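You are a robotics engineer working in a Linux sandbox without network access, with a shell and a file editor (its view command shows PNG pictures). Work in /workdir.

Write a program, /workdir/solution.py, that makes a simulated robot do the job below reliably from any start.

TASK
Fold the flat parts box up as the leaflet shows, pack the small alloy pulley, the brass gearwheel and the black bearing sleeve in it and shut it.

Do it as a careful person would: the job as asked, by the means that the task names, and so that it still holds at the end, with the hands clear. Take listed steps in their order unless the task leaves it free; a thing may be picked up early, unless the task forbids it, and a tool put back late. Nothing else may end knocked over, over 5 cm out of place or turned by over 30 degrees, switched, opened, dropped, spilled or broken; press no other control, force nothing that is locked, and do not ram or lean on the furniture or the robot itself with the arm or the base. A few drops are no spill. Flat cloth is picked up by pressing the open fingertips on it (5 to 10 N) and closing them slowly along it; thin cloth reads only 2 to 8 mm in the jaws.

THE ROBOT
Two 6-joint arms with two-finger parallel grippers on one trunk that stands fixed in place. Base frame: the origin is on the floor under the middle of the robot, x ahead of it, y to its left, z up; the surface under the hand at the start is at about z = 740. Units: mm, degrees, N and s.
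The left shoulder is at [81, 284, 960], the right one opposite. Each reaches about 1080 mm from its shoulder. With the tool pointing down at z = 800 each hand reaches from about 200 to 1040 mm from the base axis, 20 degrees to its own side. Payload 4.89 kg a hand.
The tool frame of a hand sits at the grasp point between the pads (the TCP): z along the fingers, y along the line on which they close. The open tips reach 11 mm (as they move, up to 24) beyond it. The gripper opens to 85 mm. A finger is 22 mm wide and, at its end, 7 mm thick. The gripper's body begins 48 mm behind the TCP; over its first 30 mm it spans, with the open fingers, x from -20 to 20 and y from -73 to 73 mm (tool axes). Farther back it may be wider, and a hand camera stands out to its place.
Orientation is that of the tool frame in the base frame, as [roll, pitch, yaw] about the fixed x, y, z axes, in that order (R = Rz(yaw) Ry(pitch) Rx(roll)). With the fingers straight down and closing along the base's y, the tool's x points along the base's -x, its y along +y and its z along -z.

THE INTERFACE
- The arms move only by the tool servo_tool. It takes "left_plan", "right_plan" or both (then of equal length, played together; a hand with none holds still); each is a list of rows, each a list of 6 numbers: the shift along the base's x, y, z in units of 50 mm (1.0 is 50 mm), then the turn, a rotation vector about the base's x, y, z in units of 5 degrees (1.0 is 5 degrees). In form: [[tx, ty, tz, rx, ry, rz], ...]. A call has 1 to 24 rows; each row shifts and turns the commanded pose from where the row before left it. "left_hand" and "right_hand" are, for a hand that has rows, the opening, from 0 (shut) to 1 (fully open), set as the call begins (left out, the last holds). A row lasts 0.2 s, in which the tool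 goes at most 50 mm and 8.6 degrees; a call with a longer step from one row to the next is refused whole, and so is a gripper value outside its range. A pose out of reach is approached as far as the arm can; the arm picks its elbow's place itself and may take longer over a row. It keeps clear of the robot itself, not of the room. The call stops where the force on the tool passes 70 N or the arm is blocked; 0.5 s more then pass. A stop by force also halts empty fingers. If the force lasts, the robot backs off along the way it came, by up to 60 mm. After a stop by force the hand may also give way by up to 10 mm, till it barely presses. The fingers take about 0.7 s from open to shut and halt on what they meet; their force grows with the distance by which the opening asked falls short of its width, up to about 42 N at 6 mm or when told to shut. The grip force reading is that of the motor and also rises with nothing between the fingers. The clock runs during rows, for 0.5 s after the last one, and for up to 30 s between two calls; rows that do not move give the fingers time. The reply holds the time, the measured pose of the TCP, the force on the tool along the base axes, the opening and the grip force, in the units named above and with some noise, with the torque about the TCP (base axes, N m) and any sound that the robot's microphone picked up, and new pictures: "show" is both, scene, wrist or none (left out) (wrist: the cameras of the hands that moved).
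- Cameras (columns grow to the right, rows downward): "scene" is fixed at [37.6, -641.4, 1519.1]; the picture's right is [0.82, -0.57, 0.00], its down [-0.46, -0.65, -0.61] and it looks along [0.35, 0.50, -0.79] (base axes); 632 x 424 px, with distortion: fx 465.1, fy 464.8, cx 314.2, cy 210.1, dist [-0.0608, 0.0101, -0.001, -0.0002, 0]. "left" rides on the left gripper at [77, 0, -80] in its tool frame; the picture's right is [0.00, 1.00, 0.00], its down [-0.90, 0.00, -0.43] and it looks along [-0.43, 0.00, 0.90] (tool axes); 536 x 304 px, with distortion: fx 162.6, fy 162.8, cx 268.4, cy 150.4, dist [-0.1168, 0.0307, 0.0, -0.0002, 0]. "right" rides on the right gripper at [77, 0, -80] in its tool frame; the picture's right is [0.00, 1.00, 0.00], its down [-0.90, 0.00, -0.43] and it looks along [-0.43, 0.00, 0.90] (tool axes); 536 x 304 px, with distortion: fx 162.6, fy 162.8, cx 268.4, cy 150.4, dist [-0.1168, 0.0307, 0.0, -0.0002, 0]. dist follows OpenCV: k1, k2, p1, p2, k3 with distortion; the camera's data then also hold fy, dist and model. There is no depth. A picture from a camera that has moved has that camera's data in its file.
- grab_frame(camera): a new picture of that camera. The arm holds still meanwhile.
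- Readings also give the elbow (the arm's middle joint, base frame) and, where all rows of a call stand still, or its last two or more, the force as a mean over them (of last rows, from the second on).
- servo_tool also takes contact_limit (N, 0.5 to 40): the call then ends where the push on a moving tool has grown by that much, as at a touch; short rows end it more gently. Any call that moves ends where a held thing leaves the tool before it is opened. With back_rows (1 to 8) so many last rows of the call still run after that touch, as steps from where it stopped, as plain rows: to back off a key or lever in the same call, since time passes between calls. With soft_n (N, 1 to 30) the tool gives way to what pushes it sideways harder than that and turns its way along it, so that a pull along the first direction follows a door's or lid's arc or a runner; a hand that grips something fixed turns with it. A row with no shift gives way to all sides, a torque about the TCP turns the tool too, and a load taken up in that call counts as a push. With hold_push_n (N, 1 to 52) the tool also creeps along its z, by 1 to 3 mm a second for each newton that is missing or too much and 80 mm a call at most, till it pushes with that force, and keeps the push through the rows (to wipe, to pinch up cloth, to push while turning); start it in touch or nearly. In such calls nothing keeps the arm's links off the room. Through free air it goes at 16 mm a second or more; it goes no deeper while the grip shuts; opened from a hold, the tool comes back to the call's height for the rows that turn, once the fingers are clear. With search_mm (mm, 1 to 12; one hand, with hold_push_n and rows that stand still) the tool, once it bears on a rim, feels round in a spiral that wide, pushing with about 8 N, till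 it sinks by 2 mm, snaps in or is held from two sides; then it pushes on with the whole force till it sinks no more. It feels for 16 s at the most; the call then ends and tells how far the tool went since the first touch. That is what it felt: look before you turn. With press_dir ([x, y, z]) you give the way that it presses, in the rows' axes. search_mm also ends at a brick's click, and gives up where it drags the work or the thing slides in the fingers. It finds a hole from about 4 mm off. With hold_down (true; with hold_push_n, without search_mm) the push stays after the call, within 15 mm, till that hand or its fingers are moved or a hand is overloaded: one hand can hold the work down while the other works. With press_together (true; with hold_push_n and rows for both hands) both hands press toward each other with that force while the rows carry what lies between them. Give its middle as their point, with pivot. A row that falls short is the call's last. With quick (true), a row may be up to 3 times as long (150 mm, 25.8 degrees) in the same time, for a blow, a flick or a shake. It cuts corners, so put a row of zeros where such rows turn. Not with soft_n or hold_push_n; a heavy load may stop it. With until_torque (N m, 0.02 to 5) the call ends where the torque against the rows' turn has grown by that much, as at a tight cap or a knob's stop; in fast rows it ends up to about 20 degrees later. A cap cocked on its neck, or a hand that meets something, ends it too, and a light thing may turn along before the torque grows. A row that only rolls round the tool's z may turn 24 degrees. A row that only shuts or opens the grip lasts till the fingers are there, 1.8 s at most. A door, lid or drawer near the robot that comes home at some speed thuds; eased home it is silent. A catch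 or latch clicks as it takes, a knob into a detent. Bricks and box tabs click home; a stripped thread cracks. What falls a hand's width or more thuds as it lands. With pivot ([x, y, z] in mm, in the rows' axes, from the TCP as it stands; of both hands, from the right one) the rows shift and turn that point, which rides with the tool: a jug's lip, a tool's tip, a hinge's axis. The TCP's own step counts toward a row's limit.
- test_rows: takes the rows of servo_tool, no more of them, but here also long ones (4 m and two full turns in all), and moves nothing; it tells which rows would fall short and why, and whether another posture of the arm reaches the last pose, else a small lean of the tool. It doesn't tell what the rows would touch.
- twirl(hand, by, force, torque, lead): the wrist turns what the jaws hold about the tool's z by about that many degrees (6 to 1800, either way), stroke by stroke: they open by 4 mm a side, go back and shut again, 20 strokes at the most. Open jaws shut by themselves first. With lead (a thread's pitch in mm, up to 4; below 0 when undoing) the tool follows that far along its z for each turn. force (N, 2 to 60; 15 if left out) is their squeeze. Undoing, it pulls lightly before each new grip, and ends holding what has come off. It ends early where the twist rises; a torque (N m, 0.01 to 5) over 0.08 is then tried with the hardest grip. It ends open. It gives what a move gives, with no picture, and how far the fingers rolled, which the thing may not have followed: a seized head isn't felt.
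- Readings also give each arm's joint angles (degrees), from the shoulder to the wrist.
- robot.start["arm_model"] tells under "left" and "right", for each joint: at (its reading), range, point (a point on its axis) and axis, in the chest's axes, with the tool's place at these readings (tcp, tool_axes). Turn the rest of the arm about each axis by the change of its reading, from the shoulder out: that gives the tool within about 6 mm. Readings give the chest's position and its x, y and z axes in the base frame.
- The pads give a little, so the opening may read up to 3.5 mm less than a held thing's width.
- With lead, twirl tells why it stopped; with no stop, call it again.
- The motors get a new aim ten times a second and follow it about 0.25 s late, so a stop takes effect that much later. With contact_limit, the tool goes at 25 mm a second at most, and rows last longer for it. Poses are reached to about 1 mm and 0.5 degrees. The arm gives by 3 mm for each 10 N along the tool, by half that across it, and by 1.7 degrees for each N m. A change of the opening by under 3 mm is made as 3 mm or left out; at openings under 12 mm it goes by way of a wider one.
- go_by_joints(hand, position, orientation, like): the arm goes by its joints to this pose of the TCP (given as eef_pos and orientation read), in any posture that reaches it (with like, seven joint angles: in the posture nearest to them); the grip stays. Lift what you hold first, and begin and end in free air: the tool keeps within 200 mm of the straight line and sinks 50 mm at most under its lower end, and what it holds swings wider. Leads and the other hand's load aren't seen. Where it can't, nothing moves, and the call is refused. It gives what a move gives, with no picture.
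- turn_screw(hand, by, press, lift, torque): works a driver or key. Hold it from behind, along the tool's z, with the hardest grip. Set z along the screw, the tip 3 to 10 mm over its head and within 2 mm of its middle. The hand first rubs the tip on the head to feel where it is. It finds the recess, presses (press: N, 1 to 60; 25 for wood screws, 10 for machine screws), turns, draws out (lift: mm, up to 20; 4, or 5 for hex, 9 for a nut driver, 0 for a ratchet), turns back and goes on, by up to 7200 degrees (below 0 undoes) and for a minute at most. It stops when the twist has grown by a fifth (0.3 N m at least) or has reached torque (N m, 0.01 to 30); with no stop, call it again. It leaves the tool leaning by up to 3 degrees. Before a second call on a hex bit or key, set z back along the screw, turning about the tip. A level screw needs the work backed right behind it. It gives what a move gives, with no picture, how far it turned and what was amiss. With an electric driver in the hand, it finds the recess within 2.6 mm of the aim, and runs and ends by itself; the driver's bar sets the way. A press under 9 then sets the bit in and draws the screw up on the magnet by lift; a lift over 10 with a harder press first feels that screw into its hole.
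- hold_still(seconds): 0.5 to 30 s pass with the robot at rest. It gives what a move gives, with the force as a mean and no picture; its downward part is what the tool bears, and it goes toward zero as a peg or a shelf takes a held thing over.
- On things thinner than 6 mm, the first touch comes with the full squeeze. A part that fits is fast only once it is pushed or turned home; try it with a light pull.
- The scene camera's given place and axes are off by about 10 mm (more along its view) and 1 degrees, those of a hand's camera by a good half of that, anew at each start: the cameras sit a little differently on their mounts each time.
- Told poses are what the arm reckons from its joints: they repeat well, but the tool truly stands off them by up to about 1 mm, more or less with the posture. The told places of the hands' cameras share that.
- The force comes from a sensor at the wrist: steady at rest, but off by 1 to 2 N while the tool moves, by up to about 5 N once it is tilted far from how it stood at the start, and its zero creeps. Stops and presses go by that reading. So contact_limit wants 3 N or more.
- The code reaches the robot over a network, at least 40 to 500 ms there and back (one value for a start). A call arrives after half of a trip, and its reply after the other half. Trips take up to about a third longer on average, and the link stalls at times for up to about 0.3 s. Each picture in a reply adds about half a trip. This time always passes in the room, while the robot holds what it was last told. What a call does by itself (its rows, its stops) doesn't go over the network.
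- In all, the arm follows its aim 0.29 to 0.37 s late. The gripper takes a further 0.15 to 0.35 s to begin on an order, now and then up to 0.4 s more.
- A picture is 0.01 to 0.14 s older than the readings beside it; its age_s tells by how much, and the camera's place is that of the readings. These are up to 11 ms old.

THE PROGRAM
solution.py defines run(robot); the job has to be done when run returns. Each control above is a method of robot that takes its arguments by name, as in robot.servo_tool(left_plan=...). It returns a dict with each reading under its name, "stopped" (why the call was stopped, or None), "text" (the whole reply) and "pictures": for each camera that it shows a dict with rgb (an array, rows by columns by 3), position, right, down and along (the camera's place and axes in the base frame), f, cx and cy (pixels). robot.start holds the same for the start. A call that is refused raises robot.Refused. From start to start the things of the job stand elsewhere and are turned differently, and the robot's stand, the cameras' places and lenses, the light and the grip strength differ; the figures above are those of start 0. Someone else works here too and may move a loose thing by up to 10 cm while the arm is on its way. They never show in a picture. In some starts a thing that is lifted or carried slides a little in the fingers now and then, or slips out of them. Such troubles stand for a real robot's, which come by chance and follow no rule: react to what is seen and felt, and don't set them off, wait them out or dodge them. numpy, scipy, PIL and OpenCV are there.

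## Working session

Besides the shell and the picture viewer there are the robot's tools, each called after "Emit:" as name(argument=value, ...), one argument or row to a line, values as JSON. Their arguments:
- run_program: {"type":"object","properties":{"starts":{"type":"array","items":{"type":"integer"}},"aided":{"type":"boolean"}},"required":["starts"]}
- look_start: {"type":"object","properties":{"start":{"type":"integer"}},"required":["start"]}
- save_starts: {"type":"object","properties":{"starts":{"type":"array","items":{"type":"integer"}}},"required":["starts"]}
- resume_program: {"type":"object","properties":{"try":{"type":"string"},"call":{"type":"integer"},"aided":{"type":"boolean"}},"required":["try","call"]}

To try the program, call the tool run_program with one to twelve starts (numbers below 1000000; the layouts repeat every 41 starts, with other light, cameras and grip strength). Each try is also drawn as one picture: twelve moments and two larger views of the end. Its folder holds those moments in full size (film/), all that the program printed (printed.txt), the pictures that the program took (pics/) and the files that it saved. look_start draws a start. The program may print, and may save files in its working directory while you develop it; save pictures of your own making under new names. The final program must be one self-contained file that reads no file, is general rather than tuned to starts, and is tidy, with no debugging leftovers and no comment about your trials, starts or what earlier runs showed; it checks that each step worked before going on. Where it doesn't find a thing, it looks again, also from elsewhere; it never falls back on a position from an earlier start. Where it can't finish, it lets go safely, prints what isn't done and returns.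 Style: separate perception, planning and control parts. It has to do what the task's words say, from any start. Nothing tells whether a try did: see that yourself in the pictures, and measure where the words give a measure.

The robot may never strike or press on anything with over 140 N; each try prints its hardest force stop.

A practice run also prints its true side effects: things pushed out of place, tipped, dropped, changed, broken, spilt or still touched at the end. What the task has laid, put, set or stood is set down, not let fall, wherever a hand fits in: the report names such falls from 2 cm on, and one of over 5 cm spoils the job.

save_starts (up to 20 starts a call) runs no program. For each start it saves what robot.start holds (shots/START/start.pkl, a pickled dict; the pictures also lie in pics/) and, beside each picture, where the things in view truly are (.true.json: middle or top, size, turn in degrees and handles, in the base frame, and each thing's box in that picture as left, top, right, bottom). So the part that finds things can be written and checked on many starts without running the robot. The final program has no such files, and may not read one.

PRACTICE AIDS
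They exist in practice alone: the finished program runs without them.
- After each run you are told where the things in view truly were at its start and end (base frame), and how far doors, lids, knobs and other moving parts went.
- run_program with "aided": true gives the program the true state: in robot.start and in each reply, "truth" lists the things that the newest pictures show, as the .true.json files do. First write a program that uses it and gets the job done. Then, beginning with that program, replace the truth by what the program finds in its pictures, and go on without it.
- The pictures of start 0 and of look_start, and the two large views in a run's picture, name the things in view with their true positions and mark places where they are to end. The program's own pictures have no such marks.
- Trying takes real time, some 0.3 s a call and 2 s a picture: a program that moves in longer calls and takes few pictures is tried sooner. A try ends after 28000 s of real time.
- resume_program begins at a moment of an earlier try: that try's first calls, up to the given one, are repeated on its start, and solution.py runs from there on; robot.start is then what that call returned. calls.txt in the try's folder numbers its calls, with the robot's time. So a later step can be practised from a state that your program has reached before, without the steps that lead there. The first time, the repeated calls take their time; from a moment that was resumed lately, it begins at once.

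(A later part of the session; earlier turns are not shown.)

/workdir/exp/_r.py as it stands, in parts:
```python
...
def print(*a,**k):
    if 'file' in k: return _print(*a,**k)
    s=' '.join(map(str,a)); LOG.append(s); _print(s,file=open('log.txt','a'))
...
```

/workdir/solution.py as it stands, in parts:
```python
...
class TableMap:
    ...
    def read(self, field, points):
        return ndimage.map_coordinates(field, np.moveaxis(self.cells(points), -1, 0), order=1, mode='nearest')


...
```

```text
truly, at the start (base frame, mm): flat parts box middle [470.0, -131.0, 741.0], turned -168.0 degrees; small alloy pulley middle [594.0, 205.0, 748.0], turned -66.0 degrees; flat parts box inside top [470.0, -132.0, 743.0], turned -168.0 degrees; brass gearwheel middle [494.0, 145.0, 748.0], turned 163.0 degrees; black bearing sleeve middle [361.0, 148.0, 748.0], turned 125.0 degrees; leaflet middle [748.0, -79.0, 873.0], turned -88.0 degrees; flat parts box left back ear middle [609.0, -215.0, 741.0], turned to 0.0 degrees (shut 90.0, open 0.0); flat parts box left side middle [585.0, -105.0, 741.0], turned to 0.0 degrees (shut 90.0, open 0.0); flat parts box back wall middle [494.0, -241.0, 741.0], turned to -0.0 degrees (shut 90.0, open 0.0); flat parts box left lid wing middle [623.0, -327.0, 741.0], turned to 0.0 degrees (shut 90.0, open 0.0); flat parts box left front ear middle [561.0, 5.0, 741.0], turned to -0.0 degrees (shut 90.0, open 0.0); flat parts box lid middle [517.0, -347.0, 741.0], turned to 0.0 degrees (shut 90.0, open 0.0); flat parts box front wall middle [445.0, -20.0, 741.0], turned to -0.0 degrees (shut 90.0, open 0.0); flat parts box wall top middle [439.0, 9.0, 741.0], turned to -0.0 degrees (shut 90.0, open 0.0); flat parts box right back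 ear middle [379.0, -266.0, 741.0], turned to 0.0 degrees (shut 90.0, open 0.0); flat parts box right side middle [354.0, -156.0, 741.0], turned to 0.0 degrees (shut 90.0, open 0.0)
truly, at the end (base frame, mm): flat parts box middle [449.0, -244.0, 741.0], turned -172.0 degrees; small alloy pulley middle [445.0, -208.0, 751.0], turned -156.0 degrees; flat parts box inside top [449.0, -245.0, 743.0], turned -172.0 degrees; brass gearwheel middle [412.0, -261.0, 751.0], turned 163.0 degrees; black bearing sleeve middle [487.0, -253.0, 751.0], turned 125.0 degrees; flat parts box back wall middle [461.0, -331.0, 768.0], turned to 87.6 degrees (shut 90.0, open 0.0); flat parts box left back ear middle [522.0, -318.0, 768.0], turned to 89.5 degrees (shut 90.0, open 0.0); flat parts box right back ear middle [398.0, -335.0, 768.0], turned to 89.4 degrees (shut 90.0, open 0.0); flat parts box lid middle [450.0, -251.0, 795.0], turned to 91.8 degrees (shut 90.0, open 0.0); flat parts box left lid wing middle [534.0, -236.0, 775.0], turned to 96.2 degrees (shut 90.0, open 0.0); flat parts box left side middle [540.0, -232.0, 768.0], turned to 89.9 degrees (shut 90.0, open 0.0); flat parts box right lid wing middle [366.0, -258.0, 775.0], turned to 96.8 degrees (shut 90.0, open 0.0)
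truly, parts that move: flat parts box left back ear turns from 90 (shut) to 0 (open) degrees: 0 at the start, -68.5 to 150.9 on the way, 89.5 at the end; flat parts box left side turns from 90 (shut) to 0 (open) degrees: 0 at the start, 0 to 157.9 on the way, 89.9 at the end; flat parts box back wall turns from 90 (shut) to 0 (open) degrees: -0 at the start, -0 to 90.5 on the way, 87.6 at the end; flat parts box left lid wing turns from 90 (shut) to 0 (open) degrees: 0 at the start, 0 to 163.8 on the way, 96.2 at the end; flat parts box left front ear turns from 90 (shut) to 0 (open) degrees: -0 at the start, -68.5 to 142.9 on the way, 89.6 at the end; flat parts box lid turns from 90 (shut) to 0 (open) degrees: 0 at the start, -1.1 to 91.8 on the way, 91.8 at the end; flat parts box front wall turns from 90 (shut) to 0 (open) degrees: -0 at the start, -0.1 to 90.6 on the way, 89.5 at the end; flat parts box wall top turns from 90 (shut) to 0 (open) degrees: -0 at the start, -0.2 to 93.2 on the way, 88.2 at the end
The box is folded, packed and shut.

start 3085: the program ran to its end; ended at 788 s after 366 calls; force stops 0; side effects: none; picture: runs/080_start3085/film.png
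truly, at the start (base frame, mm): flat parts box middle [440.0, -19.0, 741.0], turned 169.0 degrees; small alloy pulley middle [660.0, 133.0, 748.0], turned 17.0 degrees; flat parts box inside top [440.0, -21.0, 743.0], turned 169.0 degrees; brass gearwheel middle [511.0, 217.0, 748.0], turned -84.0 degrees; black bearing sleeve middle [322.0, 245.0, 748.0], turned 92.0 degrees; flat parts box left back ear middle [536.0, -151.0, 741.0], turned to 0.0 degrees (shut 90.0, open 0.0); flat parts box inner wall middle [472.0, 151.0, 741.0], turned to -0.0 degrees (shut 90.0, open 0.0); flat parts box left side middle [556.0, -41.0, 741.0], turned to 0.0 degrees (shut 90.0, open 0.0); leaflet middle [821.0, 20.0, 873.0], turned -89.0 degrees; flat parts box left lid wing middle [505.0, -260.0, 741.0], turned to 0.0 degrees (shut 90.0, open 0.0); flat parts box wall top middle [467.0, 122.0, 741.0], turned to -0.0 degrees (shut 90.0, open 0.0); flat parts box back wall middle [419.0, -130.0, 741.0], turned to -0.0 degrees (shut 90.0, open 0.0); flat parts box front wall middle [461.0, 92.0, 741.0], turned to -0.0 degrees (shut 90.0, open 0.0); flat parts box right front ear middle [345.0, 113.0, 741.0], turned to -0.0 degrees (shut 90.0, open 0.0); flat parts box left front ear middle [577.0, 70.0, 741.0], turned to -0.0 degrees (shut 90.0, open 0.0); flat parts box lid middle [400.0, -236.0, 741.0], turned to 0.0 degrees (shut 90.0, open 0.0)
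truly, at the end (base frame, mm): flat parts box middle [443.0, -259.0, 741.0], turned -174.0 degrees; small alloy pulley middle [405.0, -279.0, 751.0], turned 18.0 degrees; flat parts box inside top [443.0, -261.0, 743.0], turned -174.0 degrees; brass gearwheel middle [481.0, -271.0, 751.0], turned -84.0 degrees; black bearing sleeve middle [440.0, -223.0, 751.0], turned 2.0 degrees; flat parts box back wall middle [452.0, -347.0, 768.0], turned to 87.6 degrees (shut 90.0, open 0.0); flat parts box left back ear middle [513.0, -336.0, 768.0], turned to 89.4 degrees (shut 90.0, open 0.0); flat parts box right back ear middle [389.0, -349.0, 768.0], turned to 89.4 degrees (shut 90.0, open 0.0); flat parts box lid middle [444.0, -266.0, 796.0], turned to 91.7 degrees (shut 90.0, open 0.0); flat parts box left lid wing middle [528.0, -255.0, 775.0], turned to 95.5 degrees (shut 90.0, open 0.0); flat parts box left side middle [535.0, -250.0, 768.0], turned to 89.3 degrees (shut 90.0, open 0.0); flat parts box right lid wing middle [359.0, -271.0, 775.0], turned to 96.6 degrees (shut 90.0, open 0.0); flat parts box right side middle [352.0, -268.0, 768.0], turned to 89.2 degrees (shut 90.0, open 0.0)
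truly, parts that move: flat parts box left back ear turns from 90 (shut) to 0 (open) degrees: 0 at the start, -69.6 to 151.1 on the way, 89.4 at the end; flat parts box inner wall turns from 90 (shut) to 0 (open) degrees: -0 at the start, -0 to 130.3 on the way, 91.3 at the end; flat parts box left side turns from 90 (shut) to 0 (open) degrees: 0 at the start, 0 to 158.2 on the way, 89.3 at the end; flat parts box left lid wing turns from 90 (shut) to 0 (open) degrees: 0 at the start, 0 to 163.4 on the way, 95.5 at the end; flat parts box wall top turns from 90 (shut) to 0 (open) degrees: -0 at the start, -0.4 to 91.4 on the way, 87.9 at the end; flat parts box back wall turns from 90 (shut) to 0 (open) degrees: -0 at the start, -0 to 90.5 on the way, 87.6 at the end; flat parts box front wall turns from 90 (shut) to 0 (open) degrees: -0 at the start, -0.1 to 90.6 on the way, 89.5 at the end; flat parts box right front ear turns from 90 (shut) to 0 (open) degrees: -0 at the start, -65.4 to 144.4 on the way, 89.6 at the end
The box is folded, packed and shut.

start 3086: the program ran to its end; ended at 715 s after 328 calls; force stops 0; side effects: none; picture: runs/080_start3086/film.png
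truly, at the start (base frame, mm): flat parts box middle [404.0, -237.0, 741.0], turned -171.0 degrees; small alloy pulley middle [335.0, 52.0, 748.0], turned 150.0 degrees; flat parts box inside top [404.0, -239.0, 743.0], turned -171.0 degrees; brass gearwheel middle [452.0, 58.0, 748.0], turned -115.0 degrees; black bearing sleeve middle [552.0, 93.0, 748.0], turned -88.0 degrees; flat parts box left lid wing middle [546.0, -442.0, 741.0], turned to 0.0 degrees (shut 90.0, open 0.0); flat parts box left back ear middle [538.0, -329.0, 741.0], turned to 0.0 degrees (shut 90.0, open 0.0); flat parts box lid middle [439.0, -455.0, 741.0], turned to 0.0 degrees (shut 90.0, open 0.0); flat parts box left side middle [520.0, -218.0, 741.0], turned to 0.0 degrees (shut 90.0, open 0.0); flat parts box back wall middle [422.0, -349.0, 741.0], turned to -0.0 degrees (shut 90.0, open 0.0); leaflet middle [831.0, -174.0, 873.0], turned -96.0 degrees; flat parts box lid flap middle [455.0, -557.0, 741.0], turned to 0.0 degrees (shut 90.0, open 0.0); flat parts box left front ear middle [502.0, -107.0, 741.0], turned to -0.0 degrees (shut 90.0, open 0.0); flat parts box inner wall middle [376.0, -67.0, 741.0], turned to -0.0 degrees (shut 90.0, open 0.0); flat parts box right lid wing middle [333.0, -476.0, 741.0], turned to 0.0 degrees (shut 90.0, open 0.0); flat parts box wall top middle [381.0, -96.0, 741.0], turned to -0.0 degrees (shut 90.0, open 0.0)
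truly, at the end (base frame, mm): flat parts box middle [437.0, -260.0, 741.0], turned -173.0 degrees; small alloy pulley middle [399.0, -279.0, 751.0], turned 149.0 degrees; flat parts box inside top [437.0, -262.0, 743.0], turned -173.0 degrees; brass gearwheel middle [475.0, -271.0, 751.0], turned -115.0 degrees; black bearing sleeve middle [431.0, -226.0, 751.0], turned -178.0 degrees; flat parts box back wall middle [447.0, -348.0, 768.0], turned to 87.6 degrees (shut 90.0, open 0.0); flat parts box left back ear middle [509.0, -336.0, 768.0], turned to 89.4 degrees (shut 90.0, open 0.0); flat parts box right back ear middle [385.0, -351.0, 768.0], turned to 89.4 degrees (shut 90.0, open 0.0); flat parts box lid middle [438.0, -268.0, 796.0], turned to 91.5 degrees (shut 90.0, open 0.0); flat parts box left lid wing middle [522.0, -254.0, 775.0], turned to 94.5 degrees (shut 90.0, open 0.0); flat parts box left side middle [528.0, -249.0, 768.0], turned to 89.2 degrees (shut 90.0, open 0.0); flat parts box right lid wing middle [353.0, -274.0, 775.0], turned to 95.3 degrees (shut 90.0, open 0.0); flat parts box right side middle [345.0, -271.0, 768.0], turned to 89.2 degrees (shut 90.0, open 0.0)
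truly, parts that move: flat parts box left lid wing turns from 90 (shut) to 0 (open) degrees: 0 at the start, 0 to 161.8 on the way, 94.5 at the end; flat parts box left back ear turns from 90 (shut) to 0 (open) degrees: 0 at the start, -68 to 150.6 on the way, 89.4 at the end; flat parts box lid turns from 90 (shut) to 0 (open) degrees: 0 at the start, -1.3 to 91.5 on the way, 91.5 at the end; flat parts box left side turns from 90 (shut) to 0 (open) degrees: 0 at the start, 0 to 157.8 on the way, 89.2 at the end; flat parts box back wall turns from 90 (shut) to 0 (open) degrees: -0 at the start, -0 to 90.5 on the way, 87.6 at the end; flat parts box lid flap turns from 90 (shut) to 0 (open) degrees: 0 at the start, -0.1 to 117 on the way, 88.1 at the end; flat parts box left front ear turns from 90 (shut) to 0 (open) degrees: -0 at the start, -68.1 to 143.3 on the way, 89.6 at the end; flat parts box inner wall turns from 90 (shut) to 0 (open) degrees: -0 at the start, -0 to 127.9 on the way, 92.1 at the end
The box is folded, packed and shut.

start 3087: the program ran to its end; ended at 897 s after 403 calls; force stops 0; side effects: none; picture: runs/080_start3087/film.png
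truly, at the start (base frame, mm): flat parts box middle [379.0, -13.0, 741.0], turned 174.0 degrees; small alloy pulley middle [376.0, 278.0, 748.0], turned -77.0 degrees; flat parts box inside top [379.0, -15.0, 743.0], turned 174.0 degrees; brass gearwheel middle [596.0, 327.0, 748.0], turned -14.0 degrees; black bearing sleeve middle [461.0, 262.0, 748.0], turned -115.0 degrees; flat parts box left side middle [496.0, -26.0, 741.0], turned to 0.0 degrees (shut 90.0, open 0.0); flat parts box left back ear middle [484.0, -138.0, 741.0], turned to 0.0 degrees (shut 90.0, open 0.0); leaflet middle [794.0, 32.0, 873.0], turned -90.0 degrees; flat parts box left front ear middle [509.0, 86.0, 741.0], turned to -0.0 degrees (shut 90.0, open 0.0); flat parts box back wall middle [366.0, -126.0, 741.0], turned to -0.0 degrees (shut 90.0, open 0.0); flat parts box left lid wing middle [461.0, -248.0, 741.0], turned to 0.0 degrees (shut 90.0, open 0.0); flat parts box front wall middle [391.0, 99.0, 741.0], turned to -0.0 degrees (shut 90.0, open 0.0); flat parts box wall top middle [395.0, 129.0, 741.0], turned to -0.0 degrees (shut 90.0, open 0.0); flat parts box lid middle [354.0, -233.0, 741.0], turned to 0.0 degrees (shut 90.0, open 0.0); flat parts box inner wall middle [398.0, 158.0, 741.0], turned to -0.0 degrees (shut 90.0, open 0.0); flat parts box right side middle [261.0, 0.0, 741.0], turned to -0.0 degrees (shut 90.0, open 0.0)
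truly, at the end (base frame, mm): flat parts box middle [439.0, -258.0, 741.0], turned -174.0 degrees; small alloy pulley middle [404.0, -277.0, 751.0], turned -76.0 degrees; flat parts box inside top [439.0, -260.0, 743.0], turned -174.0 degrees; brass gearwheel middle [479.0, -268.0, 751.0], turned -14.0 degrees; black bearing sleeve middle [437.0, -230.0, 751.0], turned 46.0 degrees; flat parts box back wall middle [448.0, -346.0, 768.0], turned to 87.6 degrees (shut 90.0, open 0.0); flat parts box left back ear middle [510.0, -335.0, 768.0], turned to 89.4 degrees (shut 90.0, open 0.0); flat parts box right back ear middle [386.0, -348.0, 768.0], turned to 89.4 degrees (shut 90.0, open 0.0); flat parts box lid middle [440.0, -265.0, 795.0], turned to 91.9 degrees (shut 90.0, open 0.0); flat parts box left lid wing middle [524.0, -253.0, 775.0], turned to 95.8 degrees (shut 90.0, open 0.0); flat parts box left side middle [530.0, -249.0, 768.0], turned to 89.3 degrees (shut 90.0, open 0.0); flat parts box right lid wing middle [355.0, -271.0, 775.0], turned to 96.2 degrees (shut 90.0, open 0.0); flat parts box right side middle [348.0, -268.0, 768.0], turned to 89.3 degrees (shut 90.0, open 0.0)
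truly, parts that move: flat parts box left side turns from 90 (shut) to 0 (open) degrees: 0 at the start, 0 to 158.3 on the way, 89.3 at the end; flat parts box left back ear turns from 90 (shut) to 0 (open) degrees: 0 at the start, -69.8 to 152.6 on the way, 89.4 at the end; flat parts box left front ear turns from 90 (shut) to 0 (open) degrees: -0 at the start, -69.9 to 144.4 on the way, 89.6 at the end; flat parts box back wall turns from 90 (shut) to 0 (open) degrees: -0 at the start, -0 to 90.5 on the way, 87.6 at the end; flat parts box left lid wing turns from 90 (shut) to 0 (open) degrees: 0 at the start, 0 to 164 on the way, 95.8 at the end; flat parts box front wall turns from 90 (shut) to 0 (open) degrees: -0 at the start, -0.1 to 90.5 on the way, 89.5 at the end; flat parts box wall top turns from 90 (shut) to 0 (open) degrees: -0 at the start, -0.4 to 91.3 on the way, 86.7 at the end; flat parts box lid turns from 90 (shut) to 0 (open) degrees: 0 at the start, -1.2 to 91.9 on the way, 91.9 at the end
A part slipped, or could not be set down; it is sought and taken up again.
A part slipped, or could not be set down; it is sought and taken up again.
The box is folded, packed and shut.

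start 3088: the program ran to its end; ended at 796 s after 350 calls; force stops 0; side effects: none; picture: runs/080_start3088/film.png
truly, at the start (base frame, mm): flat parts box middle [442.0, -169.0, 741.0], turned 176.0 degrees; small alloy pulley middle [585.0, 142.0, 748.0], turned 46.0 degrees; flat parts box inside top [442.0, -171.0, 743.0], turned 176.0 degrees; brass gearwheel middle [632.0, 47.0, 748.0], turned 140.0 degrees; black bearing sleeve middle [322.0, 124.0, 748.0], turned 42.0 degrees; flat parts box left back ear middle [551.0, -291.0, 741.0], turned to 0.0 degrees (shut 90.0, open 0.0); flat parts box left lid wing middle [532.0, -402.0, 741.0], turned to 0.0 degrees (shut 90.0, open 0.0); flat parts box left side middle [560.0, -179.0, 741.0], turned to 0.0 degrees (shut 90.0, open 0.0); flat parts box back wall middle [433.0, -282.0, 741.0], turned to -0.0 degrees (shut 90.0, open 0.0); leaflet middle [828.0, -78.0, 873.0], turned -84.0 degrees; flat parts box lid middle [425.0, -390.0, 741.0], turned to 0.0 degrees (shut 90.0, open 0.0); flat parts box left front ear middle [568.0, -66.0, 741.0], turned to -0.0 degrees (shut 90.0, open 0.0); flat parts box lid flap middle [417.0, -493.0, 741.0], turned to 0.0 degrees (shut 90.0, open 0.0); flat parts box inner wall middle [455.0, 3.0, 741.0], turned to -0.0 degrees (shut 90.0, open 0.0); flat parts box front wall middle [451.0, -56.0, 741.0], turned to -0.0 degrees (shut 90.0, open 0.0); flat parts box right lid wing middle [317.0, -385.0, 741.0], turned to 0.0 degrees (shut 90.0, open 0.0)
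truly, at the end (base frame, mm): flat parts box middle [440.0, -250.0, 741.0], turned -175.0 degrees; small alloy pulley middle [404.0, -269.0, 751.0], turned 46.0 degrees; flat parts box inside top [441.0, -252.0, 743.0], turned -175.0 degrees; brass gearwheel middle [479.0, -262.0, 751.0], turned 140.0 degrees; black bearing sleeve middle [439.0, -214.0, 751.0], turned -62.0 degrees; flat parts box back wall middle [448.0, -337.0, 768.0], turned to 87.6 degrees (shut 90.0, open 0.0); flat parts box left back ear middle [510.0, -327.0, 768.0], turned to 89.4 degrees (shut 90.0, open 0.0); flat parts box right back ear middle [386.0, -339.0, 768.0], turned to 89.5 degrees (shut 90.0, open 0.0); flat parts box lid middle [441.0, -257.0, 796.0], turned to 91.6 degrees (shut 90.0, open 0.0); flat parts box left lid wing middle [525.0, -246.0, 775.0], turned to 96.3 degrees (shut 90.0, open 0.0); flat parts box left side middle [532.0, -242.0, 768.0], turned to 89.2 degrees (shut 90.0, open 0.0); flat parts box right lid wing middle [356.0, -261.0, 775.0], turned to 96.0 degrees (shut 90.0, open 0.0)
truly, parts that move: flat parts box left back ear turns from 90 (shut) to 0 (open) degrees: 0 at the start, -68 to 151 on the way, 89.4 at the end; flat parts box left lid wing turns from 90 (shut) to 0 (open) degrees: 0 at the start, 0 to 164.6 on the way, 96.3 at the end; flat parts box left side turns from 90 (shut) to 0 (open) degrees: 0 at the start, 0 to 157.8 on the way, 89.2 at the end; flat parts box back wall turns from 90 (shut) to 0 (open) degrees: -0 at the start, -0 to 90.5 on the way, 87.6 at the end; flat parts box lid turns from 90 (shut) to 0 (open) degrees: 0 at the start, -1.2 to 91.6 on the way, 91.6 at the end; flat parts box left front ear turns from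 90 (shut) to 0 (open) degrees: -0 at the start, -68.1 to 144.2 on the way, 89.6 at the end; flat parts box lid flap turns from 90 (shut) to 0 (open) degrees: 0 at the start, -0.1 to 118.5 on the way, 88 at the end; flat parts box inner wall turns from 90 (shut) to 0 (open) degrees: -0 at the start, -0 to 128.2 on the way, 94.4 at the end
A part slipped, or could not be set down; it is sought and taken up again.
The box is folded, packed and shut.

start 3089: the program ran to its end; ended at 734 s after 333 calls; force stops 0; side effects: none; picture: runs/080_start3089/film.png
truly, at the start (base frame, mm): flat parts box middle [430.0, -202.0, 741.0], turned 174.0 degrees; small alloy pulley middle [518.0, 121.0, 748.0], turned 82.0 degrees; flat parts box inside top [430.0, -204.0, 743.0], turned 174.0 degrees; brass gearwheel middle [383.0, 218.0, 748.0], turned -103.0 degrees; black bearing sleeve middle [384.0, 86.0, 748.0], turned -134.0 degrees; flat parts box left back ear middle [536.0, -326.0, 741.0], turned to 0.0 degrees (shut 90.0, open 0.0); flat parts box left lid wing middle [514.0, -437.0, 741.0], turned to 0.0 degrees (shut 90.0, open 0.0); flat parts box left side middle [547.0, -214.0, 741.0], turned to 0.0 degrees (shut 90.0, open 0.0); flat parts box back wall middle [418.0, -315.0, 741.0], turned to -0.0 degrees (shut 90.0, open 0.0); flat parts box lid middle [407.0, -422.0, 741.0], turned to 0.0 degrees (shut 90.0, open 0.0); leaflet middle [780.0, -164.0, 873.0], turned -85.0 degrees; flat parts box lid flap middle [396.0, -525.0, 741.0], turned to 0.0 degrees (shut 90.0, open 0.0); flat parts box left front ear middle [559.0, -102.0, 741.0], turned to -0.0 degrees (shut 90.0, open 0.0); flat parts box right back ear middle [301.0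, -302.0, 741.0], turned to 0.0 degrees (shut 90.0, open 0.0); flat parts box right lid wing middle [300.0, -415.0, 741.0], turned to 0.0 degrees (shut 90.0, open 0.0); flat parts box inner wall middle [447.0, -31.0, 741.0], turned to -0.0 degrees (shut 90.0, open 0.0)
truly, at the end (base frame, mm): flat parts box middle [439.0, -257.0, 741.0], turned -175.0 degrees; small alloy pulley middle [476.0, -269.0, 751.0], turned 80.0 degrees; flat parts box inside top [440.0, -258.0, 743.0], turned -175.0 degrees; brass gearwheel middle [437.0, -221.0, 751.0], turned 168.0 degrees; black bearing sleeve middle [403.0, -275.0, 751.0], turned -134.0 degrees; flat parts box left back ear middle [509.0, -334.0, 768.0], turned to 89.4 degrees (shut 90.0, open 0.0); flat parts box back wall middle [447.0, -344.0, 768.0], turned to 87.6 degrees (shut 90.0, open 0.0); flat parts box right back ear middle [385.0, -346.0, 768.0], turned to 89.5 degrees (shut 90.0, open 0.0); flat parts box lid middle [440.0, -264.0, 796.0], turned to 91.5 degrees (shut 90.0, open 0.0); flat parts box left lid wing middle [524.0, -253.0, 775.0], turned to 96.3 degrees (shut 90.0, open 0.0); flat parts box left side middle [531.0, -249.0, 768.0], turned to 89.3 degrees (shut 90.0, open 0.0); flat parts box right lid wing middle [356.0, -268.0, 775.0], turned to 96.9 degrees (shut 90.0, open 0.0); flat parts box right side middle [348.0, -265.0, 768.0], turned to 89.2 degrees (shut 90.0, open 0.0)
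truly, parts that move: flat parts box left back ear turns from 90 (shut) to 0 (open) degrees: 0 at the start, -69 to 152.3 on the way, 89.4 at the end; flat parts box left lid wing turns from 90 (shut) to 0 (open) degrees: 0 at the start, 0 to 164.7 on the way, 96.3 at the end; flat parts box left side turns from 90 (shut) to 0 (open) degrees: 0 at the start, 0 to 158.1 on the way, 89.3 at the end; flat parts box back wall turns from 90 (shut) to 0 (open) degrees: -0 at the start, -0 to 90.5 on the way, 87.6 at the end; flat parts box lid turns from 90 (shut) to 0 (open) degrees: 0 at the start, -1.3 to 91.5 on the way, 91.5 at the end; flat parts box lid flap turns from 90 (shut) to 0 (open) degrees: 0 at the start, -0.1 to 118.6 on the way, 88.1 at the end; flat parts box left front ear turns from 90 (shut) to 0 (open) degrees: -0 at the start, -69 to 144.9 on the way, 89.6 at the end; flat parts box right back ear turns from 90 (shut) to 0 (open) degrees: 0 at the start, -63.7 to 146.1 on the way, 89.5 at the end
The box is folded, packed and shut.
```

```bash
cd /workdir && python3 - <<'EOF'
import ast,re,collections
src=open('solution.py').read(); t=ast.parse(src)
names=collections.Counter(re.findall(r'[A-Za-z_]\w*',src))
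defs=[n.name for n in ast.walk(t) if isinstance(n,(ast.FunctionDef,ast.ClassDef))]
defs+=[x.id for n in t.body if isinstance(n,ast.Assign) for tg in n.targets for x in ast.walk(tg) if isinstance(x,ast.Name)]
print('unused:',[d for d in defs if names[d]<2])
print('lines',src.count('\n'),'longest',max(map(len,src.splitlines())))
print([l for l in src.splitlines() if re.search(r'trace|truth|open\(|imwrite|pickle|debug|trial|start \d|run \d|print\(',l)])
EOF
```

```text
unused: ['run', '__missing__']
lines 1550 longest 120
["            print('A part slipped, or could not be set down; it is sought and taken up again.')", '            print(f\'Stopped: {trouble}. Not done: {"; ".join(name for _, name in STEPS[number:])}.\')', "        print('The box is folded, packed and shut.')", "                print(f'The {arm.name} hand could not be taken clear: {trouble}.')"]
```

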